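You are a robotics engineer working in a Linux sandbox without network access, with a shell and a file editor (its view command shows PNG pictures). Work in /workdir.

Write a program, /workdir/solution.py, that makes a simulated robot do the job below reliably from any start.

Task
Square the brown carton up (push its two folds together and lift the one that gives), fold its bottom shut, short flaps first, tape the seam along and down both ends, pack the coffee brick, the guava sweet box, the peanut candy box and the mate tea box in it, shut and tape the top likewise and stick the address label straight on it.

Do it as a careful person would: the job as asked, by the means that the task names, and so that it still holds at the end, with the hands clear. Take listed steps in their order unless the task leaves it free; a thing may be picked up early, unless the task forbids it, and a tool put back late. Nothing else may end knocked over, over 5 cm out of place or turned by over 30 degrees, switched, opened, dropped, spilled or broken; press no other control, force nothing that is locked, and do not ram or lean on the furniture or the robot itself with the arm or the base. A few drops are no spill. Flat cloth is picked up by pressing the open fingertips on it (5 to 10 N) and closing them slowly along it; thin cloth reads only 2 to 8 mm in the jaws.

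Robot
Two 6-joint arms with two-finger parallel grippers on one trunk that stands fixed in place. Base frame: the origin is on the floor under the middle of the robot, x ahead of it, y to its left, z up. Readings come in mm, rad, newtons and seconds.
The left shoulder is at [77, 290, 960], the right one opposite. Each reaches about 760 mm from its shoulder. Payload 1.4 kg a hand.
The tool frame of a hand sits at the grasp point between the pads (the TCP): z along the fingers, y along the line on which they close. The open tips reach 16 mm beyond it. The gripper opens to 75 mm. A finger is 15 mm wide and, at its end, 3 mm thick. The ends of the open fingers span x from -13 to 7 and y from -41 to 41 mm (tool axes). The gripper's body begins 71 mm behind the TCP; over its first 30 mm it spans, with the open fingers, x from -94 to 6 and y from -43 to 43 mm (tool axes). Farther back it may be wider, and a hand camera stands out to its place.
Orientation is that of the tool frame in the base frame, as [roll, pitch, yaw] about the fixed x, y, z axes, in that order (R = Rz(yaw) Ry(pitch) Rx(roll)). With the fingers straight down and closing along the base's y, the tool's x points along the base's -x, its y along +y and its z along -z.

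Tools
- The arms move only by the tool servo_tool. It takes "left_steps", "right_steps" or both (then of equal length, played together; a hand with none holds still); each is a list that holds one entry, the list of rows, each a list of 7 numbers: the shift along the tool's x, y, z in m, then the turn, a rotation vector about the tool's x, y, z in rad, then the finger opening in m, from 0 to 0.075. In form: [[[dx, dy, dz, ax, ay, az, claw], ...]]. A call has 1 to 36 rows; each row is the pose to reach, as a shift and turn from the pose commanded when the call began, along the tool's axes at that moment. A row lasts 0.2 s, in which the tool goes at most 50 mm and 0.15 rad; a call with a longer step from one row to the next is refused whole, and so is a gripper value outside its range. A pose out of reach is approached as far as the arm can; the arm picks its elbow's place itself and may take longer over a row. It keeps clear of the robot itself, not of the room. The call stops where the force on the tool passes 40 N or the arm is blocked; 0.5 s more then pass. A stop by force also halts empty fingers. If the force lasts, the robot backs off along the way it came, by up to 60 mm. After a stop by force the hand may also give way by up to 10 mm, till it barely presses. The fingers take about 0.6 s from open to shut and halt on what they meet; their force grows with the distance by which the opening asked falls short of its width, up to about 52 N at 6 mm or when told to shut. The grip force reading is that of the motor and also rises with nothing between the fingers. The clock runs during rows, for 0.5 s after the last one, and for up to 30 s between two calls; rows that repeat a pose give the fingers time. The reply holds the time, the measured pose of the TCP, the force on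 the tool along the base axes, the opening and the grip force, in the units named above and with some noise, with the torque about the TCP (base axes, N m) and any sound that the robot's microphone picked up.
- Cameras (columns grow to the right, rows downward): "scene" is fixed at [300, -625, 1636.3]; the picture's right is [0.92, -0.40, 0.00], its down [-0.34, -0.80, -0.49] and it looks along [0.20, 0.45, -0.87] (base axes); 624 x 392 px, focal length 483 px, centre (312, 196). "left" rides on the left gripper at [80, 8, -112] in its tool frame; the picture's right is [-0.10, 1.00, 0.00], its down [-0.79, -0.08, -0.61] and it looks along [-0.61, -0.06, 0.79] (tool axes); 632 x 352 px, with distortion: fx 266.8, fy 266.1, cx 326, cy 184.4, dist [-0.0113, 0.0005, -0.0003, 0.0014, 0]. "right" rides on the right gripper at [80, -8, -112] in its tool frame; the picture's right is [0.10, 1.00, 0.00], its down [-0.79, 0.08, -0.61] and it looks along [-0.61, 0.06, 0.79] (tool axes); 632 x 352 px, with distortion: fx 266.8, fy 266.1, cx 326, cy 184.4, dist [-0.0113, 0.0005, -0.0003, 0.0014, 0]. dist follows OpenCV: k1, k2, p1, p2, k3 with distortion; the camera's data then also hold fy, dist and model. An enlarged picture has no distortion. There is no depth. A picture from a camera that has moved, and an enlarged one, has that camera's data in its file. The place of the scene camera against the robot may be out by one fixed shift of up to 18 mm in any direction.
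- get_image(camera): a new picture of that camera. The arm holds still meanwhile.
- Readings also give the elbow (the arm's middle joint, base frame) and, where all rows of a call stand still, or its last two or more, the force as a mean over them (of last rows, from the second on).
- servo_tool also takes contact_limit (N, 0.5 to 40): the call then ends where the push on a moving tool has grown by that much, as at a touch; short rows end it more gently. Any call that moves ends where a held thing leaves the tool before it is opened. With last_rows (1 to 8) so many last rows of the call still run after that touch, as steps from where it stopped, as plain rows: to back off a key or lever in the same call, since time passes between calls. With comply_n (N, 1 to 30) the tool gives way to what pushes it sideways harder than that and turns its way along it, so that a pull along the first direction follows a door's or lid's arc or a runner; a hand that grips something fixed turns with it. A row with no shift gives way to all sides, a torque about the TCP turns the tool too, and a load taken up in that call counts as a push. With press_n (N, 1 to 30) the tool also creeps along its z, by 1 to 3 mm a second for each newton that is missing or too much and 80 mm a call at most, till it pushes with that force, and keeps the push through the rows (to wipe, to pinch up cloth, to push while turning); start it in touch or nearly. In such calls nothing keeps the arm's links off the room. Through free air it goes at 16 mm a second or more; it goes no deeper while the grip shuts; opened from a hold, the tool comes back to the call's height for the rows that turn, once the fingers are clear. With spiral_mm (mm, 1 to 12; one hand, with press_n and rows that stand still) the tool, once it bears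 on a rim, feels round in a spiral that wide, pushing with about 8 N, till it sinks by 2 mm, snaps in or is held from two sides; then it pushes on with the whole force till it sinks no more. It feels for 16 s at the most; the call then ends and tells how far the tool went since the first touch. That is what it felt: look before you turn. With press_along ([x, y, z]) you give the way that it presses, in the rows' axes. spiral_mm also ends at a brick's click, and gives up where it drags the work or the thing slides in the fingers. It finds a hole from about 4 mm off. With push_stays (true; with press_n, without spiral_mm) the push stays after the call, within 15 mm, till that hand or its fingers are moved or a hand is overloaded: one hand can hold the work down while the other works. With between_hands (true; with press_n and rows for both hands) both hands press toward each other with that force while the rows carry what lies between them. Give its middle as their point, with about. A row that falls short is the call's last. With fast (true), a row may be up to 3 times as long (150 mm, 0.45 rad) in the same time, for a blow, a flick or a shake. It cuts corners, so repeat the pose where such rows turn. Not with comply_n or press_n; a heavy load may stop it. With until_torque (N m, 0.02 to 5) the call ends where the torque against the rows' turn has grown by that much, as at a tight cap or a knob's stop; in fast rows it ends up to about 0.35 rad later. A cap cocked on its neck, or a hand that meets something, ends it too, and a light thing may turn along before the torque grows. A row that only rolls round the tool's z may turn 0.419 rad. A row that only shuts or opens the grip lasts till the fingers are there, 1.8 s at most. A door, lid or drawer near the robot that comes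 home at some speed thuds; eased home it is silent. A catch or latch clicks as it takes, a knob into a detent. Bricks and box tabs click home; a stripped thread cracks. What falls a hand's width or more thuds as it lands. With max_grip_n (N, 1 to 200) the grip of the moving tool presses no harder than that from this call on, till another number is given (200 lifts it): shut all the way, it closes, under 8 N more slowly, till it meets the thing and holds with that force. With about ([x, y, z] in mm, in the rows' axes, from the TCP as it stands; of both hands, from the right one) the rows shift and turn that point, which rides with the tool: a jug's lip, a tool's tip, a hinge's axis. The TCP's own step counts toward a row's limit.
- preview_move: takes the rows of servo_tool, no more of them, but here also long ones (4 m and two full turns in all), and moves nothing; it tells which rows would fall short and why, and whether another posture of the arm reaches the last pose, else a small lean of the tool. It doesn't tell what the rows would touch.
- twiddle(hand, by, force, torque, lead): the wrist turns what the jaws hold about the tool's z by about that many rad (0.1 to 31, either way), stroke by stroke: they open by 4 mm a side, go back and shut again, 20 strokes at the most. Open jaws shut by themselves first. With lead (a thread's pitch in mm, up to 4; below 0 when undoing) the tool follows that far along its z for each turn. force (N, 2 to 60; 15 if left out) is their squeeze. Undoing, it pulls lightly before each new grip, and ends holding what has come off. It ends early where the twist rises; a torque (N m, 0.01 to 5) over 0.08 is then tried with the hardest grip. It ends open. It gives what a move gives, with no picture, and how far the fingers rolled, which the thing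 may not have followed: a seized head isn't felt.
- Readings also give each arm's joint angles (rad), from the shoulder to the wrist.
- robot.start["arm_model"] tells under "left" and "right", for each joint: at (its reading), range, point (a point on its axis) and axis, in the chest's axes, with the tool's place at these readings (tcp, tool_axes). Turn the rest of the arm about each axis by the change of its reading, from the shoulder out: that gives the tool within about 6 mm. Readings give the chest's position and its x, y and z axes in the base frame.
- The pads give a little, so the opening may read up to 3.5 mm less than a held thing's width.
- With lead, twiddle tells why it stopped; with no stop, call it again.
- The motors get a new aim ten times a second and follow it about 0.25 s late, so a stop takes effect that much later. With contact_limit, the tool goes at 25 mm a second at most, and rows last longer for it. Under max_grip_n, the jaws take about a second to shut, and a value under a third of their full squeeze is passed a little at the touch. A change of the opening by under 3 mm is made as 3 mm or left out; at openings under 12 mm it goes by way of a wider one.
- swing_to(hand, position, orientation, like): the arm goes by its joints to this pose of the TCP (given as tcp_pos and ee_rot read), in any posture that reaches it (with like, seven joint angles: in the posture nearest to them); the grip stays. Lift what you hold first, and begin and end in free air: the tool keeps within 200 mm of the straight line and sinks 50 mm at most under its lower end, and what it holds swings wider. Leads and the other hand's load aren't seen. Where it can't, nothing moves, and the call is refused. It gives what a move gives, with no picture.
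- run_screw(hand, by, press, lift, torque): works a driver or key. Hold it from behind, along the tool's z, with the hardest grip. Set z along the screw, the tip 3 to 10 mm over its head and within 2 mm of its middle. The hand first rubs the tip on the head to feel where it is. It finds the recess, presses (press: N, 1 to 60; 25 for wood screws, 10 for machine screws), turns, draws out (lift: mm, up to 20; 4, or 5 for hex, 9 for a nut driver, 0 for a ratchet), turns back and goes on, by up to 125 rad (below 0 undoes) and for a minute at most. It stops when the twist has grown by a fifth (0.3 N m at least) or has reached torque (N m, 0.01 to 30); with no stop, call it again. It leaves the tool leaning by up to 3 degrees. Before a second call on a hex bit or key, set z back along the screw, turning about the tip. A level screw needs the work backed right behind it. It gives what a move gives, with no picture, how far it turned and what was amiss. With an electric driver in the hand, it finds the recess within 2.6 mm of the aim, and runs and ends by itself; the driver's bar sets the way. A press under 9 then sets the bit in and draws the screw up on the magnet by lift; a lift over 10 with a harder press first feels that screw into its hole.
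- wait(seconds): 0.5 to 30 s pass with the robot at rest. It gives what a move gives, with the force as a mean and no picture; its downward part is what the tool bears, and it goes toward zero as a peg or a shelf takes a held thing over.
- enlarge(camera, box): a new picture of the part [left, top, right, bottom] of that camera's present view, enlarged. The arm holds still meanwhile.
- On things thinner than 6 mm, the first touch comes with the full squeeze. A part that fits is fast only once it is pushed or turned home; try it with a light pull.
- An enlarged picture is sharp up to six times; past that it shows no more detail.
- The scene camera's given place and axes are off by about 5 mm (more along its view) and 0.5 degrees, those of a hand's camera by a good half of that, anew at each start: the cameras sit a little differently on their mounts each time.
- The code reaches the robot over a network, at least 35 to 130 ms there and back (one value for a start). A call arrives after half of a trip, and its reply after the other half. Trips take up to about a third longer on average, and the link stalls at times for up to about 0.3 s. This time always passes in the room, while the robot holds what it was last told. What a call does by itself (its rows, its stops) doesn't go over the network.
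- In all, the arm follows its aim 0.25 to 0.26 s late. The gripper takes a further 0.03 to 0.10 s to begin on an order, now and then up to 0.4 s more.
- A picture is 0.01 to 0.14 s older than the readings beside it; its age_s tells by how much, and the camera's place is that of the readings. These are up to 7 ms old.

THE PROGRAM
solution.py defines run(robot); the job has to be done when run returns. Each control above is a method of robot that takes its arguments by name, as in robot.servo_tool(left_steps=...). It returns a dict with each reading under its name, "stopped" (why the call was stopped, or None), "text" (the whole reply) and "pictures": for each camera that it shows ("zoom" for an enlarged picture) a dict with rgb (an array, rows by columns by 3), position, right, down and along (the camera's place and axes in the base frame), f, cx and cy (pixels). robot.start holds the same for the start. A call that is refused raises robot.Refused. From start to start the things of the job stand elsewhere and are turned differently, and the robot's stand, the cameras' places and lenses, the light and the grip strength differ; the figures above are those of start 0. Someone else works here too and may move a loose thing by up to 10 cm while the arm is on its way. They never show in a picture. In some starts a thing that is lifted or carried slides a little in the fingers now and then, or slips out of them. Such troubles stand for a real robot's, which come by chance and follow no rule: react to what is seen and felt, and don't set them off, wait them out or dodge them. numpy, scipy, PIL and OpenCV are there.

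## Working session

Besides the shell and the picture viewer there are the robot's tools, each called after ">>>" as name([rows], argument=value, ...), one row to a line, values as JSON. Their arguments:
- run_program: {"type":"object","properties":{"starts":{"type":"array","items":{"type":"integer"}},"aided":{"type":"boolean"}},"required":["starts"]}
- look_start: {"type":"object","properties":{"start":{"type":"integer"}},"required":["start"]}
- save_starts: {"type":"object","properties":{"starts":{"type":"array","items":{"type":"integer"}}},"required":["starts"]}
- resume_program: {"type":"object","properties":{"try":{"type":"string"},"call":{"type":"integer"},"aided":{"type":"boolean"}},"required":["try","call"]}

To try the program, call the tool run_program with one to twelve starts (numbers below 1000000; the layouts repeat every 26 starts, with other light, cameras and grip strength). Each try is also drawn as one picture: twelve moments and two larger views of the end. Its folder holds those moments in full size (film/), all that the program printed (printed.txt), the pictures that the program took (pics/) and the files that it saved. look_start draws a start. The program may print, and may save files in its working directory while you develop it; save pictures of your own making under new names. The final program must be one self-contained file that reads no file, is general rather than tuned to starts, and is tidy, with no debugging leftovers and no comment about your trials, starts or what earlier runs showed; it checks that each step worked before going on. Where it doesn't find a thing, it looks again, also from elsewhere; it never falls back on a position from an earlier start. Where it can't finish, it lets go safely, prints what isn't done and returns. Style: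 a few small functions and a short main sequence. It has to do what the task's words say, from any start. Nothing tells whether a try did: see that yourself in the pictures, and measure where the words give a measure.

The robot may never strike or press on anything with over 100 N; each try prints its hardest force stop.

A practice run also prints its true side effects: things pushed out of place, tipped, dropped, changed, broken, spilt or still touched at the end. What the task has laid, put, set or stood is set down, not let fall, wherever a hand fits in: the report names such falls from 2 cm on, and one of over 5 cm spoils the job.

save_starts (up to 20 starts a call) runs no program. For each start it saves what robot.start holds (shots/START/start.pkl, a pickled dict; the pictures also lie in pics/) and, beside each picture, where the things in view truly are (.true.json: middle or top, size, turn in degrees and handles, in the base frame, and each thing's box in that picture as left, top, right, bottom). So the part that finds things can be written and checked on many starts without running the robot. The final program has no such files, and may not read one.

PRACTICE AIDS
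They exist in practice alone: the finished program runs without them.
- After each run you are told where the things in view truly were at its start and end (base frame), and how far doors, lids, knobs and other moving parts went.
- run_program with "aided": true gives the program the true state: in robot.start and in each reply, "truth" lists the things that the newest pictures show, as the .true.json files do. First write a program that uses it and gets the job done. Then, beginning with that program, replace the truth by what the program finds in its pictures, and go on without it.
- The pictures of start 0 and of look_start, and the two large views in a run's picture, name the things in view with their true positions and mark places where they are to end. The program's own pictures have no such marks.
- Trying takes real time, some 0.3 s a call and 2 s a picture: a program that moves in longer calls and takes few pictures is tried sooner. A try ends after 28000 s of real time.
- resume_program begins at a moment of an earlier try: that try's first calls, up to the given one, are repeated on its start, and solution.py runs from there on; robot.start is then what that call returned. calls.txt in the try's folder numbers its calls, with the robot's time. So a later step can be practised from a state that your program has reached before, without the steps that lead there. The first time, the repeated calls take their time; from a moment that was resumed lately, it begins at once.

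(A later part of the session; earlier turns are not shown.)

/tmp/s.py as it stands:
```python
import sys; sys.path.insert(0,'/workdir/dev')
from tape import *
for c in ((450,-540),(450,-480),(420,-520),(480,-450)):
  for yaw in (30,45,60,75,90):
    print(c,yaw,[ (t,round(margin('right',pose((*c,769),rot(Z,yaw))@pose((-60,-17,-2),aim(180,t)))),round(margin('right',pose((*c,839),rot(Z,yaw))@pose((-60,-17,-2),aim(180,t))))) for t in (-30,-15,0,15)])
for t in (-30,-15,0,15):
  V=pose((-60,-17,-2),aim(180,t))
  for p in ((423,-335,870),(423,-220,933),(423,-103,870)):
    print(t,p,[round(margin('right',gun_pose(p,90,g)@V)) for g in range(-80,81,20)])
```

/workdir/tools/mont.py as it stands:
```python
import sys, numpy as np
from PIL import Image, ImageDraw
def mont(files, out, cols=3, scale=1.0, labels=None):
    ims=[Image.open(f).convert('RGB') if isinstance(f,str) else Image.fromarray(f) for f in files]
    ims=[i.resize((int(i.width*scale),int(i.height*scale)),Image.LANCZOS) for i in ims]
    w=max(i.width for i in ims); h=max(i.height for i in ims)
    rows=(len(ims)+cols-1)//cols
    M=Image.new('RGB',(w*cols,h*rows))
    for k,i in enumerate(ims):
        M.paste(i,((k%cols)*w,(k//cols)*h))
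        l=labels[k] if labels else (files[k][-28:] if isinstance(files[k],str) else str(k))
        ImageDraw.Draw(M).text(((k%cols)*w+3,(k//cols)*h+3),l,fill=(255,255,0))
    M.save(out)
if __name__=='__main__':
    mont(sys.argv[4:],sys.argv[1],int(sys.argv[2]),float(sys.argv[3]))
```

```bash
cd /workdir && cat src/m_pack.py src/z_main.py src/l_tape.py
```

```text
# ---------------------------------------------------------------- packing

PITCH = 12  # of the hand in the carton, which lifts its camera over the flap
SLOTS = [vec(x, y, -47) for y in (40, -24) for x in (44, -44)]  # on the carton's floor


def box_grip(good, end, pitch):
    """Fingers on a box's long sides, the camera over one end."""
    return flat(0, 0, good.height(), 90 - 90 * end) @ tip_at((-14, 0, -16), aim(180, -pitch))


def grip_for(job, hand, good, frames, obstacles, least, leans=(0, 6, ASKEW)):
    """The most upright grip with which a hand has room at a box in these frames; None if there is none."""
    pitches = (12, 4, 20, -4) if hand == "right" else (0, 12, -12, 24, -24, -36)
    for lean, pitch, end in product(leans, pitches, (1, -1)):
        tools = (job.leant(hand, pose(up * Z) @ frame @ box_grip(good, end, pitch), 4, most)
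                 for up, most in ((0, lean), (45, 20)) for frame in frames)
        if all(job.ease(hand, [tool], obstacles, 65) > least for tool in tools):
            return end, pitch


def take_box(job, hand, good, how):
    take(job, hand, good, box_grip(good, *how), 72, (28, 58), squeeze=12)
    good.floor = TRAY_FLOOR
    job.go(hand, job.leant(hand, pose(50 * Z) @ job.goal[hand], 3), speed=100)


def free_places(job, good):
    """Places for a box on the tray's floor or on the table, those nearest to the right shoulder first."""
    tray = job.things["tray"]
    others, outline = job.obstacles(*SIDE, good, tray), np.vstack(good.solids[0])
    spots = sorted(product(range(300, 481, 20), range(-120, 141, 20)), key=lambda spot: norm(spot - shoulder("right")[:2]))
    for (x, y), yaw in product(spots, (135, 90, 0)):
        corners = np.abs(at(inv(tray.frame) @ flat(x, y, TABLE, yaw), outline))[:, :2] - (100, 85)
        on_tray, beside = corners.max() < -8, corners.min(0).max() > 14 and x > nearest_corner(job, "tray")[0] + 5
        place = flat(x, y, TABLE + 4 * on_tray, yaw)
        if (on_tray or beside) and gap(skin(good.parts(place)), others) > 18:
            yield place


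def bring_near(job, good, least):
    """The left hand sets a box where the right one can take it. Tells whether there was such a place."""
    obstacles = job.obstacles(*SIDE, good, job.things["tray"])
    if not grip_for(job, "left", good, [good.frame], obstacles, least):
        return False
    for (lean, room), place in product(((2, 7), (6, 5), (6, 3)), free_places(job, good)):
        if grip_for(job, "right", good, [place], obstacles, room, [lean]):
            for turned in (place, place @ flat(0, 0, 0, 180)):
                if how := grip_for(job, "left", good, [good.frame, turned], obstacles, least):
                    job.park("right")
                    take_box(job, "left", good, how)
                    put_down(job, "left", turned, job.width("left") + 17, above=45)
                    job.look(good)
                    return True
    return False


def inside(carton, good, margin=0):
    return all(np.abs(at(inv(carton.frame), good.middle())) < vec(85, 62, 35) + margin)


def open_slots(packed):
    """Where a box can lie among those in the carton: in the free slots, or else on a flat box that fills one."""
    free, filled = [], []
    for slot in SLOTS:
        there = [points - slot for points in packed if (np.abs(points - slot)[:, :2] < (33, 20)).all(1).any()]
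        if not there:
            free.append(slot)
        elif len(there) == 1 and norm(there[0].mean(0)[:2]) < 18 and there[0][:, 2].max() < 45:
            filled.append(slot + np.ptp(there[0][:, 2]) * Z)
    return free + filled or SLOTS


def put_in(job, good, how, slot):
    carton, home, floor = job.carton, good.frame, TABLE + 54 + slot[2]
    job.park("left")
    take_box(job, "right", good, how)
    off = at(job.held["right"][1] @ box_grip(good, *how), TIP) - TIP
    lean = rot(X, np.interp(slot[1], (-24, 40), (-1.5, 12)))  # keeps the hand off the long walls
    tool = carton.frame @ pose(slot, lean) @ box_grip(good, np.sign(slot[0]), PITCH) @ pose(-off[0] * X)
    lowest = np.sort(np.vstack(good.parts(tool @ job.held["right"][1])[0])[:, 2])[:3].mean()  # a tilted box is pressed level
    tool = pose((floor + 2 - lowest) * Z) @ tool
    inward = -carton.frame[:3, :3] @ (slot * (0.5, 0.5, 0))
    way = [job.raised("right", pose(share * inward) @ tool, TABLE + up - floor) for share, up in ((1, 220), (1, 160), (0, 112))]
    way.append(pose(45 * Z) @ tool)
    job.travel("right", way[0])
    job.go("right", way[1:], speed=100)
    job.settle("right")
    job.go("right", tool, contact_limit=10)
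    if job.read("right")[2, 3] > tool[2, 3] + 12:
        job.go("right", way[::-1], speed=100)
        put_down(job, "right", home, 72, above=50)
        raise Missed(f"the {good.name} came down on something", good)
    job.let_go("right")
    job.grip("right", job.width("right") + 10)
    job.go("right", way[::-1], speed=100)
    good.frame, good.floor = carton.frame @ pose(slot), floor
    if not job.glance(good, ["right"]):
        job.look(good)


def pack(job):
    """Packs the goods in the order asked; one that no hand can get at waits till the others have made room."""
    waiting, packed, carton, misses = [job.things[name] for name in GOODS], [], job.carton, 0
    for _ in range(20):
        for good in [good for good in waiting if inside(carton, good)]:
            packed.append(at(inv(carton.frame), skin(good.parts())))
            waiting.remove(job.things.pop(good.name))
        if not waiting:
            return
        reposition(job, FOLD_YAW)
        for good in (good for good in waiting if inside(carton, good, 35)):  # the carton may have shoved it
            job.look(good)
        for least, good in product((3, 1, 0), waiting):
            try:
                if how := grip_for(job, "right", good, [good.frame], job.obstacles(*SIDE, good, job.things["tray"]), least):
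                    slots = open_slots(packed)
                    put_in(job, good, how, slots[misses // 3 % len(slots)])
                    job.look(carton, ["right"])
                    misses = 0
                elif not bring_near(job, good, least):
                    continue
            except Missed as miss:
                recover(job, miss)
                job.look(carton, ["right"])
                misses += 1
            break
    raise Trouble("not all of the goods are in the carton")
# ---------------------------------------------------------------- the job

def get_ready(job):
    views = survey(job)
    points = calibrate(job, views)
    if not find_things(job, views) and not find_things(job, survey(job, aside=50)):
        raise Trouble("some things can't be found: " + ", ".join(name for name, thing in job.things.items() if not thing.seen))
    job.overview, job.clutter, job.gun_home = views[0], clutter(job, points), job.gun.frame


def shut_bottom(job):
    set_upright(job)
    fold_flaps(job)


def put_gun_back(job):
    move_gun(job, job.gun_home)


STEPS = (("find the things", get_ready), ("square the carton up", square_up), ("fold its bottom shut", shut_bottom),
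         ("tape its bottom", tape), ("turn it over", turn_over), ("pack the goods", pack), ("fold its top shut", fold_flaps),
         ("tape its top", tape), ("put the tape gun back", put_gun_back), ("stick the label on", label_carton))


def run(robot):
    job = Job(robot)
    for number, (_, step) in enumerate(STEPS):
        try:
            step(job)
        except (Trouble, robot.Refused) as trouble:
            print(f"Stopped, as {trouble}. Not done:", ", ".join(words for words, _ in STEPS[number:]))
            withdraw(job)
            break
    job.park(*SIDE)
# ---------------------------------------------------------------- taping

STRIP = block((-103, 103), (-24, 24), (54, 54.6))
FLEX = 4.0  # by how much the roller is read deeper than it lies when it presses
DROOP = -3.0  # and how far beside the seam, as the gun's weight bends the wrist


def seam(carton):
    """The frame in the middle of the shut end; the tape is drawn along its x."""
    return carton.frame @ flat(0, 0, 54, 180)


def hold_shut(job, aside):
    """The left hand gathers both long flaps between its open fingers, and presses them down.
    Tells how far beside the seam it has come to rest."""
    carton = job.carton
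    tool = seam(carton) @ tip_at((30, aside, 0), aim(180, 55))
    between = np.mean([at(carton.flap(wall), (0, -BOARD, FLAP)) for wall in ("near", "far")], 0) - carton.frame[:3, 3]
    job.travel("left", pose((*between[:2], 80)) @ tool, 75)
    job.settle("left")
    job.go("left", pose((*between[:2], 40)) @ tool, speed=40)
    job.go("left", pose(15 * Z) @ tool, 55, speed=30)
    job.go("left", loaded("left", pose(2 * Z) @ tool, -24 * Z), speed=30)
    carton.angles.update(near=90.0, far=90.0)
    job.look(carton, ["right"])
    return at(inv(seam(carton)) @ job.read("left"), TIP)[1]


def hold_aside(job):
    """The left hand makes way for the gun, and goes on pressing beside the seam."""
    line = seam(job.carton)
    tool = line @ tip_at((10, -56, 2), aim(138, 65, -90))
    job.go("left", pose(25 * Z + 20 * line[:3, 0]) @ job.read("left"), speed=80)
    job.go("left", pose(25 * Z) @ tool, 0)
    job.go("left", loaded("left", tool, -24 * Z), speed=40)


def gun_at(job, x, z, lean, push=(0, 0, 0), off=(0, 0, 0)):
    """The right hand's pose for the roller to lie at a place by the seam, and to push there."""
    line = seam(job.carton)
    frame = line @ pose(vec(x, DROOP, z) + off, rot(Y, -lean) @ axes(Y, -Z)) @ pose(-ROLLER)
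    return loaded("right", job.carrying("right", frame), line[:3, :3] @ push, at(job.held["right"][1], ROLLER))


def way_to_carton(job):
    """The right hand's way with the gun, which stays low and is turned on its nose before it comes near."""
    start, end = job.goal["right"], gun_at(job, -165, -54, 12)
    joints = np.r_[job.motors_for("right", start)[0], job.motors_for("right", end)[1:]]
    tools = job.joint_way("right", start, job.tool_at("right", joints))
    return [pose((TABLE + 28 - job.body("right", tool)[:, 2].min()) * Z) @ tool for tool in tools] + [end]


def hover(job, *places):
    job.go("right", [gun_at(job, *place) for place in places], speed=60, spin=30, hold=1)
    job.settle("right", at(job.held["right"][1], ROLLER))


def unrolled(job):
    """The most rips that were heard with no snap between them; the roll gives one for each 20 mm that stick."""
    return max(piece.count("rip") for piece in " ".join(job.heard).split("snap"))


def roll(job, inward, force, places, rips):
    """Presses the tape on place by place, harder where it doesn't take, till so many rips are heard.
    Tells whether they were, and how far the face has given way."""
    off = FLEX * inward
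    job.heard.clear()
    for number, (x, z, lean) in enumerate(places):
        due = min(unrolled(job) + 1, number + 1, rips)
        for more in (0, 1, 2.5):
            done = job.go("right", gun_at(job, x, z, lean, (force + more) * inward, off), speed=25, spin=25, hold=1)
            error = at(inv(seam(job.carton)) @ job.gun.frame, ROLLER) - (x, DROOP, z)
            off = np.where(inward, np.clip(error, -15, 15), np.clip(off - 0.6 * error, -25, 25))
            if not done or error @ inward > 20:
                return False, 0
            if unrolled(job) >= due:
                break
        if min(unrolled(job), number + 1) >= rips:
            break
    return unrolled(job) >= rips, off @ inward - FLEX


def draw_tape(job):
    """Rolls the tape up the right end, along the seam in two stretches, and down the left end.
    Yields for each of them whether it took."""
    def along(*xs):
        return [(x, 12.5, np.interp(x, (-30, 45, 90), (0, -16, -32))) for x in xs]

    hover(job, (-136, -54, 12))
    took, slid = roll(job, X, 4.5, [(-116, z, 12) for z in (-52, -36, -18, -11, -61)], 3)
    job.carton.frame = job.carton.frame @ pose(-slid * X)
    hover(job, (-128, -14, 12), (-122, 25, 5), (-90, 25, 0))
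    yield took
    yield roll(job, -Z, 7, along(-90, -68, -50, -30, -24), 4)[0]
    hold_aside(job)
    yield roll(job, -Z, 7, along(-7, 10, 30, 50, 70, 89, 95), 6)[0]
    hover(job, (92, 26, -36), (134, 22, -54), (132, -20, -56))
    edge, _ = roll(job, -X, 4.5, [(116, -20, -56)], 1)
    hover(job, (132, -20, -56), (132, -35, -56))  # lifted, as it would catch on the wall's edge
    took, _ = roll(job, -X, 4.5, [(116, z, -56) for z in (-35, -50, -57)], 2)
    job.go("right", [gun_at(job, 134, -40, -56), gun_at(job, 150, 50, -40)], speed=60)
    yield edge and took


def tape(job):
    carton, gun, taped, aside = job.carton, job.gun, np.zeros(4, bool), 0

    def shut():
        return carton.folded("near", "far") > 75

    def act():
        nonlocal aside
        if max(carton.angles["near"], carton.angles["far"]) < 70:
            reposition(job, TAPE_YAW)
        gun_aside(job, [skin([drum(*carton.frame[:2, 3], 245, (740, 760))])], [AHEAD, REVERSED])
        beside = hold_shut(job, aside)
        if abs(beside) > 22 or not shut():
            aside -= 7 * np.sign(beside)
            raise Missed("the long flaps didn't shut")
        park = gun.frame
        take_gun(job, REVERSED, 30)
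        way = way_to_carton(job)
        job.go("right", way, speed=220)
        for stretch, took in enumerate(draw_tape(job)):
            taped[stretch] |= took
            if not taped[stretch]:
                break
        carton.solids = [STRIP] if taped[2] else []
        job.go("left", job.raised("left", job.read("left") @ pose(-40 * Z), 30))
        job.go("right", [gun_at(job, *place) for place in ((-30, 50, -5), (-165, 45, 5))] + way[-2::-1], speed=210)
        put_down(job, "right", park, 60)
        job.look(gun, ["right"])

    persist(job, carton, lambda: shut() and taped.all(), act, 9)
```

```bash
cd /workdir && cat src/f_things.py src/g_find.py
```

```text
# ---------------------------------------------------------------- the things

BOARD, FLAP = 3.5, 76.0
WALLS = ("near", "right", "far", "left")
GOODS = {"coffee brick": (75, 48, 40), "guava sweet box": (75, 50, 34), "peanut candy box": (72, 46, 38),
         "mate tea box": (70, 50, 40)}
ROLL, ROLLER = vec(33, 8, 29), vec(141, -50, 29)  # in the tape gun's frame
CARRIES = {"tray": GOODS, "feeder": ["label"]}
FEEDER = 75  # its height
TRAY_FLOOR = TABLE + 3.5


class Thing:
    """Solids in a frame whose origin lies in the middle of their underside."""

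    at_first = pose((0, 0, TABLE + FEEDER))  # about how it lies when the job begins, once it has come to rest

    def __init__(self, name, solids, paints, weight=0.0, floor=TABLE, falls=()):
        self.name, self.solids, self.paints, self.weight, self.floor = name, solids, paints.split(), weight, floor
        self.frame, self.angles, self.seen = None, {}, None
        self.lie, self.falls, self.upset = np.eye(4), falls, False  # once upset, it may lie so turned, on these floors

    def shape(self):
        return [at(self.lie, solid) for solid in self.solids]

    def height(self):
        return max(solid[..., 2].max() for solid in self.shape())

    def resting(self, turn):
        """How it lies in its frame when it is so turned."""
        corners = np.vstack([np.vstack(solid) for solid in self.solids]) @ turn.T
        return pose(-(corners.min(0) + corners.max(0) * (1, 1, 0)) / (2, 2, 1), turn)

    def parts(self, frame=None):
        return [at(self.frame if frame is None else frame, solid) for solid in self.shape()]

    def corners(self):
        return at(self.frame, np.vstack([solid.reshape(-1, 3) for solid in self.shape()]))

    def middle(self):
        corners = self.corners()
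        return (corners.min(0) + corners.max(0)) / 2

    def yaw(self):
        return heading(self.frame[:3, 0])

    def seated(self, frame):
        return flat(*frame[:2, 3], self.floor or frame[2, 3], heading(frame[:3, 0]))

    def like(self, frame, **angles):
        """A copy that has come to rest from this frame."""
        twin = copy(self)
        twin.angles = self.angles | angles
        twin.frame = twin.seated(frame)
        return twin

    def turned(self, degrees):
        return self.like(pose(self.frame[:3, 3], rot(Z, degrees) @ self.frame[:3, :3]))

    def ranges(self):
        """The least and the most of each angle that is free."""
        return {}

    def turns(self):
        return range(0, 360, 30) if len(self.shape()) > 1 else range(-60, 91, 30)

    def stances(self):
        """How it may lie if a step has gone wrong."""
        if not (self.upset and self.falls):
            return [self, self.seen] if self.seen else []
        twins = [copy(self) for _ in self.falls]
        for twin, (turn, floor) in zip(twins, self.falls):
            twin.lie, twin.floor = self.resting(turn), floor
        return [twin.like(self.frame) for twin in twins]


def hinge(wall, corner):
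    """The frame at the upper edge of a carton's wall, inside: x along it, y inward."""
    ways = [200 * X, 150 * rot(Z, corner) @ X]
    ways += [-way for way in ways]
    k = WALLS.index(wall)
    return pose(ways[k - 1] / 2 + (47 if k % 2 else 50.5) * Z, axes(Z, ways[k]))


@lru_cache(maxsize=1000)
def panels(wall, corner, upper, lower):
    """A wall and its two flaps, at these angles."""
    half, free = (100, 100) if wall in ("near", "far") else (75, 71.5)
    frame, flap = hinge(wall, corner), block((-free, free), (-BOARD, 0), (0, FLAP))
    high = 2 * frame[2, 3]
    return [at(frame, block((-half, half), (-BOARD, 0), (-high, 0))), at(frame @ pose(turn=rot(X, -upper)), flap),
            at(frame @ pose(-high * Z, rot(Y, 180) @ rot(X, -lower)), flap)]


class Carton(Thing):
    """Its frame lies amid the walls: x from left to right, z toward the end whose flaps are worked on."""

    at_first = pose(turn=rot(Z, -90) @ rot(X, 90))

    def __init__(self):
        super().__init__("carton", [], "card", 0.6)
        self.angles = dict.fromkeys(WALLS, 0.0) | {"corner": 2.0}  # of these flaps, and between the walls
        self.other_end = 0.0  # the angle of the other flaps

    def hinge(self, wall):
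        return hinge(wall, self.angles["corner"])

    def flap(self, wall, angle=None):
        """The frame of a flap on the table: z from its hinge to its edge."""
        return self.frame @ self.hinge(wall) @ pose(turn=rot(X, -(self.angles[wall] if angle is None else angle)))

    def shape(self):
        return sum((panels(wall, self.angles["corner"], self.angles[wall], self.other_end) for wall in WALLS), []) + self.solids

    def folded(self, *walls):
        return min(self.angles[wall] for wall in walls)

    def stands(self):
        return self.frame[2, 2] > 0.7

    def seated(self, frame):
        return self.placed(*frame[:2, 3], heading(frame[:3, 0]), 0 if frame[2, 2] > 0.7 else 90)

    def ranges(self):
        flaps = dict.fromkeys(("near", "far", "left", "right") if self.stands() else (), (-25, 90))
        return ({"corner": (45 if self.stands() else 2, 110)} if self.other_end < 45 else {}) | flaps

    def turns(self):
        return range(0, 360, 30) if self.angles["corner"] < 50 else range(-60, 91, 30)

    def stances(self):
        loose = self.seen and self.other_end < 45 and not self.stands()
        return super().stances() + [self.like(self.frame, corner=corner) for corner in (2, 18, 36, 56, 80) if loose]

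    def placed(self, x, y, yaw, pitch=0.0, up=0.0):
        """Its frame on the table, or up above it; with a pitch of 90 it lies, its open end to the robot."""
        turn = rot(Z, yaw) @ rot(X, pitch)
        return pose((x, y, TABLE + up - min((solid @ turn[2]).min() for solid in self.shape())), turn)


def make_gun():
    solids = [drum(*ROLL[:2], 55, (4, 54)), drum(*ROLL[:2], 37.5, (3, 55)), block((-152, -25), (-28, -6), (13, 45)),
              drum(*ROLLER[:2], 12.5, (4, 54)), prism([(-41, -40), (150, -55), (67, 22), (-41, 17)], (0, 1.5))]
    turns = np.eye(3), rot(Y, -4) @ rot(X, 180), rot(X, 90) @ rot(Z, 6.7), rot(X, -90) @ rot(Z, -21.5)
    return Thing("tape gun", solids, "yellow red red black mirror", 5.0, falls=[(turn, TABLE) for turn in turns])


def make_box(name, paint):
    solid = block(*np.outer(GOODS[name], (-0.5, 0.5))) + GOODS[name][2] / 2 * Z
    falls = [(np.eye(3), TRAY_FLOOR), (rot(X, 90), TRAY_FLOOR), (rot(Y, 90), TRAY_FLOOR), (np.eye(3), TRAY_FLOOR + 39)]
    return Thing(name, [solid], paint, 1.5, TRAY_FLOOR, falls)


def make_things():
    things = [Carton(), make_gun(), Thing("label", [block((-50, 50), (-35, 35), (0, 0.3))], "white", floor=None),
              Thing("feeder", [block((-51, 59), (-60, 60), (0, FEEDER))], "black"),
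              *map(make_box, reversed(GOODS), ("green", "yellow", "pink", "brown")),
              Thing("tray", [block((-100, 100), (-85, 85), (0, 12))], "steel")]
    return {thing.name: thing for thing in things}
# ---------------------------------------------------------------- finding things

BINS = 12  # directions of edges
COARSE, MEDIUM, FINE = 14, 7, 3  # by how many mm an edge may lie off at the stages of a search
SURE, LIKELY, AS_EXPECTED = 0.3, 0.18, 0.06  # qualities of a fit, and what it adds that a thing is in its place
GRID = np.insert(np.moveaxis(np.mgrid[230:760:5.0, -800:400:5.0], 0, -1), 2, TABLE, axis=2)  # all that is in reach
TONES = np.array([[1 / 3, 1 / 3, 1 / 3], [1, -1, 0], [0, 1, -1]], np.float32)
PAINTS = {  # by how much lighter, redder and yellower than the table they are
    "card": lambda light, red, yellow: (red + yellow > 11) & (yellow > 5),
    "brown": lambda light, red, yellow: (abs(red - yellow - 32 - light / 9) < 26) & (red > 1 - light / 8) & (yellow > -20) & (light < 15),
    "pink": lambda light, red, yellow: (red > 6) & (yellow < -19),
    "yellow": lambda light, red, yellow: (red > 8) & (yellow > 22),
    "green": lambda light, red, yellow: red < -24,
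    "red": lambda light, red, yellow: (red > 14) & (red - yellow > 25),
    "steel": lambda light, red, yellow: (red + yellow < -8) & (red > -19) & (light > -65),
    "black": lambda light, red, yellow: (red + yellow < -20) & (red > -22) & (light < 10),
    "mirror": lambda light, red, yellow: red + yellow < 8,
    "white": lambda light, red, yellow: (red + yellow < -24) & (light > 22)}


def tones(rgb, floor=6):
    return 100 * np.log(rgb + np.float32(floor)) @ TONES.T


def blurred(image, sigma):
    return cv2.GaussianBlur(np.float32(image), (0, 0), sigma)


def edge_maps(rgb):
    """For each direction, how clearly (0 to 1) an edge runs through each pixel."""
    image = blurred(tones(rgb, 25) * np.float32([1, 2.5, 2.5]), 0.8)
    across, down = (cv2.Sobel(image, -1, *order, scale=1 / 8) for order in ((1, 0), (0, 1)))
    (v, u), powers = np.mgrid[-5:6, -5:6], []
    for angle in np.arange(BINS) * np.pi / BINS:
        c, s = float(np.cos(angle)), float(np.sin(angle))
        line = np.exp(-((u * c + v * s) / 4.5) ** 4 - ((v * c - u * s) / 0.7) ** 2)
        powers.append(cv2.transform(cv2.filter2D(c * down - s * across, -1, line / line.sum()) ** 2, np.ones((1, 3))))
    strongest = cv2.dilate(np.max(powers, 0), np.ones((3, 3))) + 0.01
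    return [power / (power + 6) * (power / strongest) ** 2 for power in powers]


class Mesh:
    """Points on the edges and faces of some solids, as weights of their corners."""

    def __init__(self, solids, step):
        self.step, corners = step, np.vstack([np.vstack(solid) for solid in solids])
        weights, edges, quads, self.faces, self.firsts, first = np.eye(len(corners)), [], [], [], [], 0
        for number, solid in enumerate(solids):
            low, high = first + np.arange(2 * len(solid[0])).reshape(2, -1)
            first = high[-1] + 1
            sides = [(low[i - 1], low[i], high[i - 1], high[i]) for i in range(len(low))]
            edges += [pair for a, b, c, d in sides for pair in ((a, b), (c, d), (a, c))[:3 if len(low) == 4 else 2]]
            self.firsts.append(len(self.faces))
            for face in [[side] for side in sides] + [[(ring[i], ring[i + 1], ring[-1 - i], ring[-2 - i])
                                                       for i in range(len(low) // 2 - 1)] for ring in (low[::-1], high)]:
                quads += [(quad, len(self.faces), number) for quad in face]
                self.faces.append(face[0][:3])

        def shares(a, b, pitch):
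            count = int(norm(corners[a] - corners[b]) / pitch + 0.7)
            return (np.arange(count) + 0.5) / max(count, 1)

        self.rim, self.along = np.swapaxes([(weights[[a, b]].T @ (1 - s, s), weights[b] - weights[a])
                                            for a, b in edges for s in shares(a, b, step)], 0, 1)
        self.spots, self.face, self.solid = map(np.array, zip(*[
            (weights[[a, b, c, d]].T @ np.outer((1 - t, t), (1 - s, s)).ravel(), face, number)
            for (a, b, c, d), face, number in quads for s in shares(a, b, 1.5 * step) for t in shares(b, d, 1.5 * step)]))

    def planes(self, corners):
        a, b, c = corners[np.transpose(self.faces)]
        normals = unit(np.cross(b - a, c - a))
        return normals, (normals * a).sum(1)

    def unhidden(self, points, planes, eye):
        normals, offsets = planes
        start, end = (np.float32(place @ normals.T - offsets + 0.4) for place in (eye, points))
        share = start / (start - end + 1e-4)
        enters = np.maximum.reduceat(np.where(start > 0, np.where(end > 0, 2, share), 0), self.firsts, axis=1)
        leaves = np.minimum.reduceat(np.where((start <= 0) & (end > 0), share, 1), self.firsts, axis=1)
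        return (enters >= leaves).all(1)


class Sight:
    """What a picture tells for or against a thing's edges and paints at each pixel."""

    def __init__(self, view, thing, others):
        self.eye, heights = view.frame[:3, 3], thing.corners()[:, 2]
        self.distance = norm(thing.middle() - self.eye)
        view = deepcopy(view)
        view.hide([part for other in others for part in other.parts()], 1, max(heights.min() + 6, heights.max() - 10))
        zoom = min(1, 1.1 * self.distance / view.lens[0, 0])
        rgb, free = (cv2.resize(image, None, fx=zoom, fy=zoom, interpolation=cv2.INTER_AREA) for image in (view.rgb, view.free))
        self.free = np.pad(np.float32(free[2:-2, 2:-2]), 2)
        self.camera = np.array([[zoom, 0, zoom / 2], [0, zoom, zoom / 2], [0, 0, 1]]) @ view.lens @ inv(view.frame)[:3]
        colours = cv2.split(np.float32(tones(blurred(rgb, 1.2)) - view.table_tone))
        against = np.where(PAINTS["steel"](*colours), -0.1, -0.4)  # any paint may look like steel where it glares
        paints = [blurred(np.where(PAINTS[paint](*colours), 0.6, against), 1.5) * self.free for paint in thing.paints]
        edges, self.maps, self.per_mm = edge_maps(rgb), {}, zoom * view.lens[0, 0] / self.distance
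        for scale in (COARSE, MEDIUM, FINE):
            pixels = scale * self.per_mm
            wide = [blurred(cv2.dilate(edge * self.free, np.ones((int(pixels + 1) | 1,) * 2)), pixels / 3.5) for edge in edges]
            usual = [np.maximum(cv2.blur(edge, (int(3 * pixels + 15) | 1,) * 2), 0.22) for edge in wide]
            self.maps[scale] = np.stack([*((np.array(wide) - usual) * self.free), *paints], dtype=np.float16)

    def pixels(self, points, moves):
        seen = np.float32(self.camera @ moves) @ np.float32(np.insert(points, 3, 1, axis=1).T)
        return np.moveaxis(seen[:, :2] / np.maximum(seen[:, 2:], 1e-3), 1, 0)

    def tally(self, mesh, corners, planes, scale, moves):
        """The evidence for each move of a thing, and how much of the thing is in view before the moves."""
        rim, along, spots = mesh.rim @ corners, unit(mesh.along @ corners), mesh.spots @ corners
        facing = (planes[0][mesh.face] * unit(self.eye - spots)).sum(1)
        edges, faces = mesh.unhidden(rim, planes, self.eye), facing > 0.1
        faces[faces] = mesh.unhidden(spots[faces], planes, self.eye)
        rim, along = rim[edges], along[edges]
        here, on = (np.complex64((1, 1j) @ self.pixels(rim + by * along, STAY)[:, 0]) for by in (0, mesh.step))
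        layers = np.r_[np.round(np.angle(on - here) * BINS / np.pi).astype(int) % BINS,
                       np.minimum(BINS + mesh.solid[faces], len(self.maps[scale]) - 1)]
        weights = np.r_[norm(np.cross(along, unit(self.eye - rim))) / crowding(here, on - here + 0.01, FINE * self.per_mm), facing[faces]]
        weights *= min(2, (400 / self.distance) ** 0.5)
        u, v = self.pixels(np.vstack([rim, spots[faces]]), np.vstack([moves, STAY]))
        u, v = np.clip(u, 0, self.free.shape[1] - 1).astype(int), np.clip(v, 0, self.free.shape[0] - 1).astype(int)
        return self.maps[scale][layers, v[:-1], u[:-1]] @ weights, self.free[v[-1], u[-1]] @ weights


def crowding(places, steps, width):
    """How many bits of edge, given as complex pixels, lie on top of each one."""
    offs = (places[:, None] - places) / steps
    shared = np.maximum(1 - np.abs(offs.real), 0) * np.maximum(1 - np.abs(offs.imag * np.abs(steps) / (1.5 * width)), 0)
    return (shared * (np.abs(np.sin(np.angle(steps)[:, None] - np.angle(steps))) < 0.35)).sum(1)


class Search:
    """Moves and bends copies of a thing till they fit some pictures."""

    def __init__(self, thing, views, others):
        self.radius = norm(thing.corners() - thing.middle()).max()
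        shapes = {len(twin.shape()): twin.shape() for twin in (thing.seen or thing, thing)}  # a strip of tape may be new
        self.meshes = {count: Mesh(shape, 14 if isinstance(thing, Carton) else 5) for count, shape in shapes.items()}
        self.sights = [Sight(view, thing, others) for view in views]

    def tally(self, thing, scale, moves):
        corners, mesh = thing.corners(), self.meshes[len(thing.shape())]
        planes = mesh.planes(corners)
        return list(zip(*(sight.tally(mesh, corners, planes, scale, moves) for sight in self.sights)))

    def shifted(self, thing, scale, reach, turns, step, count=1):
        """The best few places on a grid round a thing, as (score, thing)."""
        line, origin = np.arange(-reach, reach + 0.01, step), pose(thing.frame[:3, 3])
        moves = np.repeat([origin @ flat(0, 0, 0, turn) @ inv(origin) for turn in turns], len(line) ** 2, 0)
        shifts = np.tile(list(product(line, line)), (len(turns), 1))
        moves[:, :2, 3] += shifts
        scores, found = sum(self.tally(thing, scale, moves)[0]) - 0.02 * norm(shifts), []
        for _ in range(count):
            k = scores.argmax()
            found.append((scores[k], thing.like(moves[k] @ thing.frame)))
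            scores[norm(shifts - shifts[k]) < 2.5 * step] = -np.inf
        return found

    def nudged(self, thing, scale, step):
        return self.shifted(thing, scale, 2 * step, np.arange(-2, 3) * np.degrees(1.3 * step / self.radius), step)[0]

    def bent(self, thing, expected, scale, span, step):
        for name, (least, most) in thing.ranges().items():
            angles = np.unique(np.clip(thing.angles[name] + np.arange(-span, span + 1, step), least, most))
            choices = [thing.like(thing.frame, **{name: angle}) for angle in angles]
            scored = [self.shifted(choice, scale, scale if name == "corner" else 0, [0], scale / 2)[0] for choice in choices]
            thing = max(scored, key=lambda pair: pair[0] - min(abs(pair[1].angles[name] - expected.angles[name]), 20) / 5)[1]
        return thing

    def found(self, expected, turns):
        """The best fit in a wide circle round where a thing is expected, as (score, thing)."""
        rough = [pair for turn in turns for pair in self.shifted(expected.turned(turn), COARSE, 120, (-10, 0, 10), 10, 3)]
        rough = [expected] + [thing for _, thing in sorted(rough, key=first_of)[-4:]]
        thing = max((self.nudged(self.nudged(thing, COARSE, 6)[1], MEDIUM, 3) for thing in rough), key=first_of)[1]
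        thing = self.nudged(self.bent(thing, expected, MEDIUM, 120, 6), MEDIUM, 3)[1]
        thing = self.nudged(self.bent(thing, expected, MEDIUM, 120, 6), FINE, 2)[1]
        return self.nudged(self.bent(thing, thing, FINE, 4, 2), FINE, 0.7)

    def quality(self, thing):
        """The evidence per bit in view; each picture may be a little off."""
        scores, in_view = self.tally(thing, FINE, np.array([pose(shift) for shift in product((-4, -2, 0, 2, 4), repeat=3)]))
        return np.max(scores, 1).sum() / (sum(in_view) + 30)


def first_of(pair):
    return pair[0]


def best_fit(expected, views, others):
    """Looks for a thing in some pictures: as it should lie, or else as it may. Gives the quality and a fitted copy."""
    search = Search(expected, views, others)
    fits = [search.found(expected, (0,) if expected.seen else expected.turns())]
    if expected.upset or search.quality(fits[0][1]) < SURE:
        fits += [search.found(stance, stance.turns()) for stance in expected.stances()]
    found = max(fits, key=first_of)[1]
    return search.quality(found), found


def adopt(thing, quality, found):
    if quality > LIKELY:
        vars(thing).update(vars(found), seen=found, angles=dict(found.angles))
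    return quality > LIKELY


def fit(thing, views, others):
    """Tells whether some pictures show a thing, and takes its place from them."""
    quality, found = best_fit(thing.like(thing.frame), views, others)
    return adopt(thing, quality + AS_EXPECTED * near_to(found.frame, thing.frame, 20, 10), found)


def colours_at(view, points):
    """Which of some points a picture shows, and their tones against the table's."""
    u, v = np.moveaxis(np.clip(view.pixels(points), -9, 9999).astype(np.float32), -1, 0)
    shown, rgb = (cv2.remap(image, u, v, cv2.INTER_NEAREST) for image in (view.free, cv2.blur(view.rgb, (3, 3))))
    return shown > 0, np.float32(tones(rgb) - view.table_tone)


def likely_spots(thing, views, others):
    """The places on the table where a thing's colours show most, at its height."""
    corners = thing.like(thing.at_first).corners()
    width, points = np.ptp(corners, axis=0)[:2].min(), GRID + (corners[:, 2].max() - TABLE) * Z
    shown, colours = map(np.array, zip(*(colours_at(view, points) for view in views)))
    shares = [(PAINTS[paint](*np.moveaxis(colours, -1, 0)) & shown).sum(0) / (shown.sum(0) + 2) for paint in thing.paints[:2]]
    votes = np.prod([blurred(share, width / 20) for share in shares], 0)
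    for other in others:
        distance = norm((points - other.middle())[..., :2])
        votes[distance < 0.6 * np.ptp(other.corners(), axis=0)[:2].min()] = 0
        if thing.name in GOODS and other.name in GOODS:
            votes /= 1 + (distance / 200) ** 4  # they share the tray
    for _ in range(3):
        spot = points.reshape(-1, 3)[votes.argmax()]
        votes[norm(points - spot) < width] = 0
        yield spot


def discover(thing, spots, views, others):
    """Looks for a thing at some places, in the pictures that show them best."""
    def fit_at(spot):
        around = spot + 40 * np.array(list(product((-1, 0, 1), (-1, 0, 1), [0])))[None]
        ways = [view.frame[:3, 3] - spot for view in views]
        worth = [colours_at(view, around)[0].mean() ** 3 * way[2] / max(norm(way), 300) ** 1.5 for view, way in zip(views, ways)]
        return best_fit(thing.like(pose(spot, thing.frame if thing.seen else thing.at_first)), [views[k] for k in np.argsort(worth)[-6:]], others)

    adopt(thing, *best(map(fit_at, spots), first_of, SURE))


def find_things(job, views):
    """Looks for the things that have not been found yet. Tells whether all of them are known now."""
    for camera, tone in job.table_tone.items():
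        looks = [colours_at(view, GRID[20:-15, 20:-30]) for view in views if view.camera == camera]
        tone += np.median(np.vstack([colours[shown] for shown, colours in looks]), 0)
    for thing in (thing for thing in job.things.values() if not thing.seen):
        known = [other for other in job.things.values() if other.seen]
        loads = [other.middle() for other in known if other.name in CARRIES.get(thing.name, ())]
        discover(thing, [np.mean(loads, 0)] if loads else likely_spots(thing, views, known), views, known)
    return all(thing.seen for thing in job.things.values())


def clutter(job, points):
    """Those of the points that belong to other things on the table, which the arms have to keep clear of."""
    points = points[(np.abs(points - (600, -200, TABLE + 225)) < (300, 750, 200)).all(1)]
    points = points[job.obstacles().query(points)[0] > 30]
    return points[cKDTree(points).query_ball_point(points, 45, return_length=True) > 4]
```

```bash
cd /workdir && cat src/d_rig.py && python3 tools/s.py 108:67 | cut -c1-260 | head -120
```

```text
# ---------------------------------------------------------------- moving

class Rig:
    """Moves the arms and takes pictures. Its poses are true ones: the joints' errors are taken out."""

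    def __init__(self, robot):
        self.robot, self.now, self.heard = robot, robot.start, []
        self.zero, self.lead, self.trim = ({hand: np.zeros(6) for hand in SIDE} for _ in range(3))
        self.base = {hand: np.zeros(3) for hand in SIDE}
        self.mount = {camera: np.eye(4) for camera in (*SIDE, "scene")}
        self.table_tone = {camera: np.zeros(3) for camera in self.mount}
        self.jaw = {hand: self.width(hand) for hand in SIDE}
        self.weight = {hand: (0, TIP) for hand in SIDE}  # of what the hand carries, and where in its frame
        self.sent, self.aimed, self.goal, self.adrift = {}, {}, {}, set()
        for hand in SIDE:
            self.forget(hand)
        self.bracket = {hand: inv(self.sent[hand]) @ View(robot.start["pictures"][hand], hand).frame for hand in SIDE}

    def call(self, name, **args):
        reply = getattr(self.robot, name)(**args)
        if "time_s" in reply:
            self.now = reply
            self.heard += reply.get("heard", "").replace(",", " ").split()
        return reply

    def motors(self, hand):
        turn = Rotation.from_euler("xyz", self.now[hand + "_ee_rot"]).as_matrix()
        return ik(hand, pose(self.now[hand + "_tcp_pos"], turn))

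    def tool_at(self, hand, motors):
        return pose(self.base[hand]) @ fk(hand, motors + self.zero[hand] + sag(hand, motors))

    def motors_for(self, hand, tool):
        motors = ik(hand, pose(-self.base[hand]) @ tool) - self.zero[hand]
        return motors - sag(hand, motors)

    def read(self, hand):
        return self.tool_at(hand, self.motors(hand))

    def force(self, hand):
        return np.array(self.now.get(hand + "_mean force", self.now[hand + "_wrist_force"]), float)

    def width(self, hand):
        return self.now[hand + "_grip_width"]

    def forget(self, hand):
        """Takes the arm's present place for its aim, as the robot does after a stop."""
        self.aimed[hand], self.goal[hand] = self.motors(hand), self.read(hand)
        self.sent[hand] = fk(hand, self.aimed[hand])
        self.lead[hand], self.trim[hand] = np.zeros(6), np.zeros(6)
        self.adrift.add(hand)

    def anchor(self, hand):
        """Sends the last pose as an absolute one, so that the rows, which are relative, start from a known one."""
        tool = self.sent[hand]
        with suppress(self.robot.Refused):
            if self.call("swing_to", hand=hand, position=list(tool[:3, 3]), like=list(self.now[hand + "_joint angles"]),
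                         orientation=list(Rotation.from_matrix(tool[:3, :3]).as_euler("xyz")))["stopped"]:
                self.forget(hand)
            else:
                self.adrift.discard(hand)

    def room(self, hand, tool):
        """How many degrees the joint nearest to its end has left at this pose; 2 mm of reach count as a degree."""
        joints = self.motors_for(hand, tool)
        bend = joints[2] - STRAIGHT
        spare = (UPPER + FORE) * (1 - np.cos(bend / 2)) if bend > 0.01 else -apart(self.tool_at(hand, joints), tool)[0]
        return min(np.degrees(np.delete(np.minimum(joints - LOWEST, HIGHEST - joints), 2)).min(),
                   np.degrees(HIGHEST[2] - joints[2]), spare / 2 - 0.5)

    def leant(self, hand, tool, room=8.0, most=68):
        """The pose, leant away from the shoulder about its fingertips as little as it takes to reach it."""
        tip = at(tool, TIP)
        tools = (tip_at(tip, rot(np.cross(tip - shoulder(hand), Z), lean) @ tool[:3, :3]) for lean in range(0, most + 1, 2))
        return best(tools, lambda other: self.room(hand, other), room)

    def drive(self, hand, tool):
        """The pose to send for a true one; each joint is led by its friction in the way that it goes."""
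        weight, middle = self.weight[hand]
        joints = np.clip(self.motors_for(hand, loaded(hand, tool, weight * Z, middle)) + self.trim[hand], LOWEST, HIGHEST)
        self.lead[hand] = np.clip(self.lead[hand] + 3 * (joints - self.aimed[hand]), -FRICTION, FRICTION)
        self.aimed[hand] = joints
        return fk(hand, np.clip(joints + self.lead[hand], LOWEST, HIGHEST))

    def play(self, ways, jaws=None, hold=0, **options):
        """Sends a row for each pose in the hands' ways. Tells whether all of them were done."""
        for hand in self.adrift & set(ways):
            self.anchor(hand)
        jaws = {hand: float(np.clip((jaws or {}).get(hand, self.jaw[hand]), 0, 75)) for hand in ways}
        rows = [{hand: self.sent[hand] for hand in ways}]
        for tools in zip(*ways.values()):
            last, row = rows[-1], {hand: self.drive(hand, tool) for hand, tool in zip(ways, tools)}
            count = int(max(max(apart(last[hand], row[hand]) / vec(48, 8.3)) for hand in ways)) + 1
            rows += [{hand: blend(last[hand], row[hand], (i + 1) / count) for hand in ways} for i in range(count)]
        rows += rows[-1:] * hold
        self.jaw.update(jaws)
        for first in range(1, len(rows), 36):
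            part, steps = rows[first:first + 36], {}
            for hand in ways:
                shifts = [inv(self.sent[hand]) @ row[hand] for row in part]
                steps[hand + "_steps"] = [[[*(t[:3, 3] / 1000), *rotvec(t), jaws[hand] / 1000] for t in shifts]]
            reply = self.call("servo_tool", **steps, **options)
            self.sent.update(part[-1])
            if reply["stopped"] or "out of reach" in reply["text"]:
                for hand in SIDE:
                    self.forget(hand)
                return False
        self.goal.update({hand: way[-1] for hand, way in ways.items()})
        return True

    def move(self, ways, speed=150.0, spin=40.0, **options):
        """Straight moves through each hand's waypoints, both hands in step."""
        ways = {hand: [self.goal[hand], *np.reshape(way, (-1, 4, 4))] for hand, way in ways.items()}
        rows = {hand: [] for hand in ways}
        for k in range(1, min(len(way) for way in ways.values())):
            seconds = max(max(apart(way[k - 1], way[k]) / vec(speed, spin)) for way in ways.values())
            count = int(seconds / 0.2 + 0.9) or 1
            for hand, way in ways.items():
                rows[hand] += [blend(way[k - 1], way[k], (i + 1) / count) for i in range(count)]
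        return self.play(rows, **options)

    def go(self, hand, way, jaw=None, **options):
        return self.move({hand: way}, jaws=None if jaw is None else {hand: jaw}, **options)

    def shift(self, hand, by, **options):
        return self.go(hand, pose(by) @ self.goal[hand], **options)

    def grip(self, hand, jaw, **options):
        """Shuts or opens the fingers; gives the opening that they come to."""
        self.go(hand, self.goal[hand], jaw, hold=1, **options)
        return self.width(hand)

    def joint_way(self, hand, start, end, per_row=1):
        """The poses that follow a start on the straight way of the joints."""
        ends = self.motors_for(hand, start), self.motors_for(hand, end)
        way = [fk(hand, motors) for motors in np.linspace(*ends, 9)]
        count = int(8 * per_row * max(max(apart(a, b) / vec(44, 7.5)) for a, b in zip(way, way[1:]))) + 2
        return [self.tool_at(hand, motors) for motors in np.linspace(*ends, count)[1:-1]] + [end]

    def swing(self, hand, tool, jaw=None, **options):
        self.trim[hand] = np.zeros(6)
        return self.play({hand: self.joint_way(hand, self.goal[hand], tool)}, None if jaw is None else {hand: jaw}, **options)

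    def settle(self, hand, point=TIP):
        """In free air, takes out what a point of the tool is still off its goal."""
        for _ in range(2):
            if norm(at(self.read(hand), point) - at(self.goal[hand], point)) > 3.5:
                lacking = 0.8 * (self.motors_for(hand, self.goal[hand]) - self.motors(hand))
                self.trim[hand] += lacking
                self.aimed[hand] += 0.7 * lacking
                self.play({hand: [self.goal[hand]]}, hold=1)

    def photo(self, camera, box=None):
        reply = self.call("enlarge", camera=camera, box=box) if box else self.call("get_image", camera=camera)
        view = View(next(iter(reply["pictures"].values())), camera)
        view.told, view.table_tone = view.frame, self.table_tone[camera]
        if camera in SIDE:
            view.joints = ik(camera, view.told @ inv(self.bracket[camera]))
        view.frame = self.camera_pose(view)
        view.hide([part for hand in SIDE for part in arm_at(hand, self.read(hand), arm_solids(hand, self.width(hand)))])
        return view

    def camera_pose(self, view):
        if view.camera not in SIDE:
            return view.told @ self.mount["scene"]
        return self.tool_at(view.camera, view.joints) @ self.bracket[view.camera] @ self.mount[view.camera]
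== 108_start67 |0@67 t.tap mg drag sq drag sq drag sq drag sq sq |1@157 up ff ff ff re ff ff |2@251 hold_shut t.tap 
 # 298 tape stopped in row 20 (right hand): the held thing left the tool; the commanded pose is now the measured one ; <tape gun slipped out of the fingers.> 
  L21@309 R.NOT NOT SEEN tape (484,-461,740) y101 t0 q15  
  L22@312 R.NOT NOT SEEN tape (484,-461,740) y101 t0 q14  !recover:1191 r-1 j4 
  L23@315 R.NOT NOT SEEN tape (484,-461,740) y101 t0 q16  
  L24@322 R.NOT NOT SEEN tape LIE(0,0,-1) (484,-460,740) y122 t0 q16  
  L25@325 R.tap tape LIE(0,-1,0) (492,-489,740) y111 t0 e(8,-29,0) y-11 q19  
  L26@328 R.tap tape LIE(0,-1,0) (489,-492,740) y107 t0 e(-1,-20,0) y-4 q13  tape |3@333 
 # 337 turn_over>tip_over:1665 the right forearm leant on something, up to 40 N ; 
 # 337 turn_over>tip_over:1665 stopped in row 3 (right hand): the arm was blocked (forearm on something outside); the commanded pose is now the measure ; to up |4@367 t.cof bn t.cof put_in p.car t.gua put_in p.car t.pea bn t.pea 
 # 458 put_in>take_box:1842 stopped in row 3 (right hand): the held thing left the tool; the commanded pose is now the measured one ; <peanut candy box slipped out of the fingers.> R.pea R.pea p.car t.pea put_in p.car t.mat put_in 
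  L49@514 p.car carton (415,-217,794) y-86 t0 n0 r0 f-2 l2 c90 e(-3,0,2) q23  |5@514 ff ff ff |6@556 t.tap <tape gun is no longer where it was.> right_gun 
  L55@571 t.NOT NOT SEEN tape LIE(0,-1,0) (578,-545,740) y162 t0 q16  <tape gun is no longer where it was.> right_gun 
  L57@581 t.NOT NOT SEEN tape LIE(0,-1,0) (578,-545,740) y162 t0 q17  <tape gun is no longer where it was.> right_gun 
  L59@591 t.NOT NOT SEEN tape LIE(0,-1,0) (578,-545,740) y162 t0 q16  <tape gun is no longer where it was.> right_gun 
  L61@601 t.NOT NOT SEEN tape LIE(0,-1,0) (578,-545,740) y162 t0 q17  <tape gun is no longer where it was.> right_gun 
  L63@611 t.tap tape LIE(0,-1,0) (577,-632,740) y-149 t0 e(-1,-88,0) y49 q18  <tape gun is no longer where it was.> right_gun right_gun 
  L66@622 t.NOT NOT SEEN tape LIE(0,-1,0) (578,-545,740) y162 t0 q16  <tape gun is no longer where it was.> right_gun 
  L68@632 t.NOT NOT SEEN tape LIE(0,-1,0) (578,-545,740) y162 t0 q17  <tape gun is no longer where it was.> right_gun 
  L70@642 t.NOT NOT SEEN tape LIE(0,-1,0) (578,-545,740) y162 t0 q16  <tape gun is no longer where it was.> right_gun 
  L72@652 t.NOT NOT SEEN tape LIE(0,-1,0) (578,-545,740) y162 t0 q16  <tape gun is no longer where it was.> right_gun 
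  L74@662 t.NOT NOT SEEN tape LIE(0,-1,0) (578,-545,740) y162 t0 q16  <tape gun is no longer where it was.> right_gun 
  L76@672 t.NOT NOT SEEN tape LIE(0,-1,0) (578,-545,740) y162 t0 q16  <tape gun is no longer where it was.> right_gun 
 act() ; 
 job.Trouble: the tape gun didn't come right in 12 tries ; 
  ; 
 real 2247 s, sim 1606 s, 678 calls ;
```

```bash
cd /workdir && cat tools/see.py tools/one.py; python3 tools/see.py runs/108_start67 2 1 21 26 55 && echo done
```

```text
"""see.py RUNDIR COLS SCALE look[:view,view]... -> view/m.png"""
import sys; sys.path.insert(0,'/workdir/dev'); sys.path.insert(0,'/workdir/tools')
from shim import *
from mont import mont
def load(d,k):
    L=pickle.load(open(f'{d}/look{int(k):03d}.pkl','rb')); L['views']=[unpack_view(v) for v in L['views']]; return L
if __name__=='__main__':
    ims=[];lab=[]
    for a in sys.argv[4:]:
        k,_,w=a.partition(':'); V=load(sys.argv[1],k)['views']
        for i in (map(int,w.split(',')) if w else range(len(V))):
            im=V[i].rgb; f=min(632/im.shape[1],400/im.shape[0]); ims.append(cv2.resize(im,None,fx=f,fy=f,interpolation=cv2.INTER_AREA)); lab.append(f'L{k} {V[i].camera}')
    mont(ims,'/workdir/view/m.png',int(sys.argv[2]),float(sys.argv[3]),lab)
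"""one.py case... : overlays (green found, magenta true)"""
from vis import *
import shim,job as J
ims=[];lab=[]
for n in sys.argv[1:]:
    n,_,w=n.partition('/'); L=case(n); t=L['prior']; p=tell(t); ok=shim.real_fit(t,L['views'],L['others']); print(n,ok,tell(t),'| true',L['real'] and tell(L['real']),'| was',p,'q%.2f'%shim.Q[-1][1])
    for i,v in enumerate(L['views']):
        if not w or str(i) in w: ims.append(overlay(v,[t]+([L['real']] if L['real'] and not os.environ.get('NT') else []),crop=15)); lab.append(n)
show(ims,3,lab)
done
```

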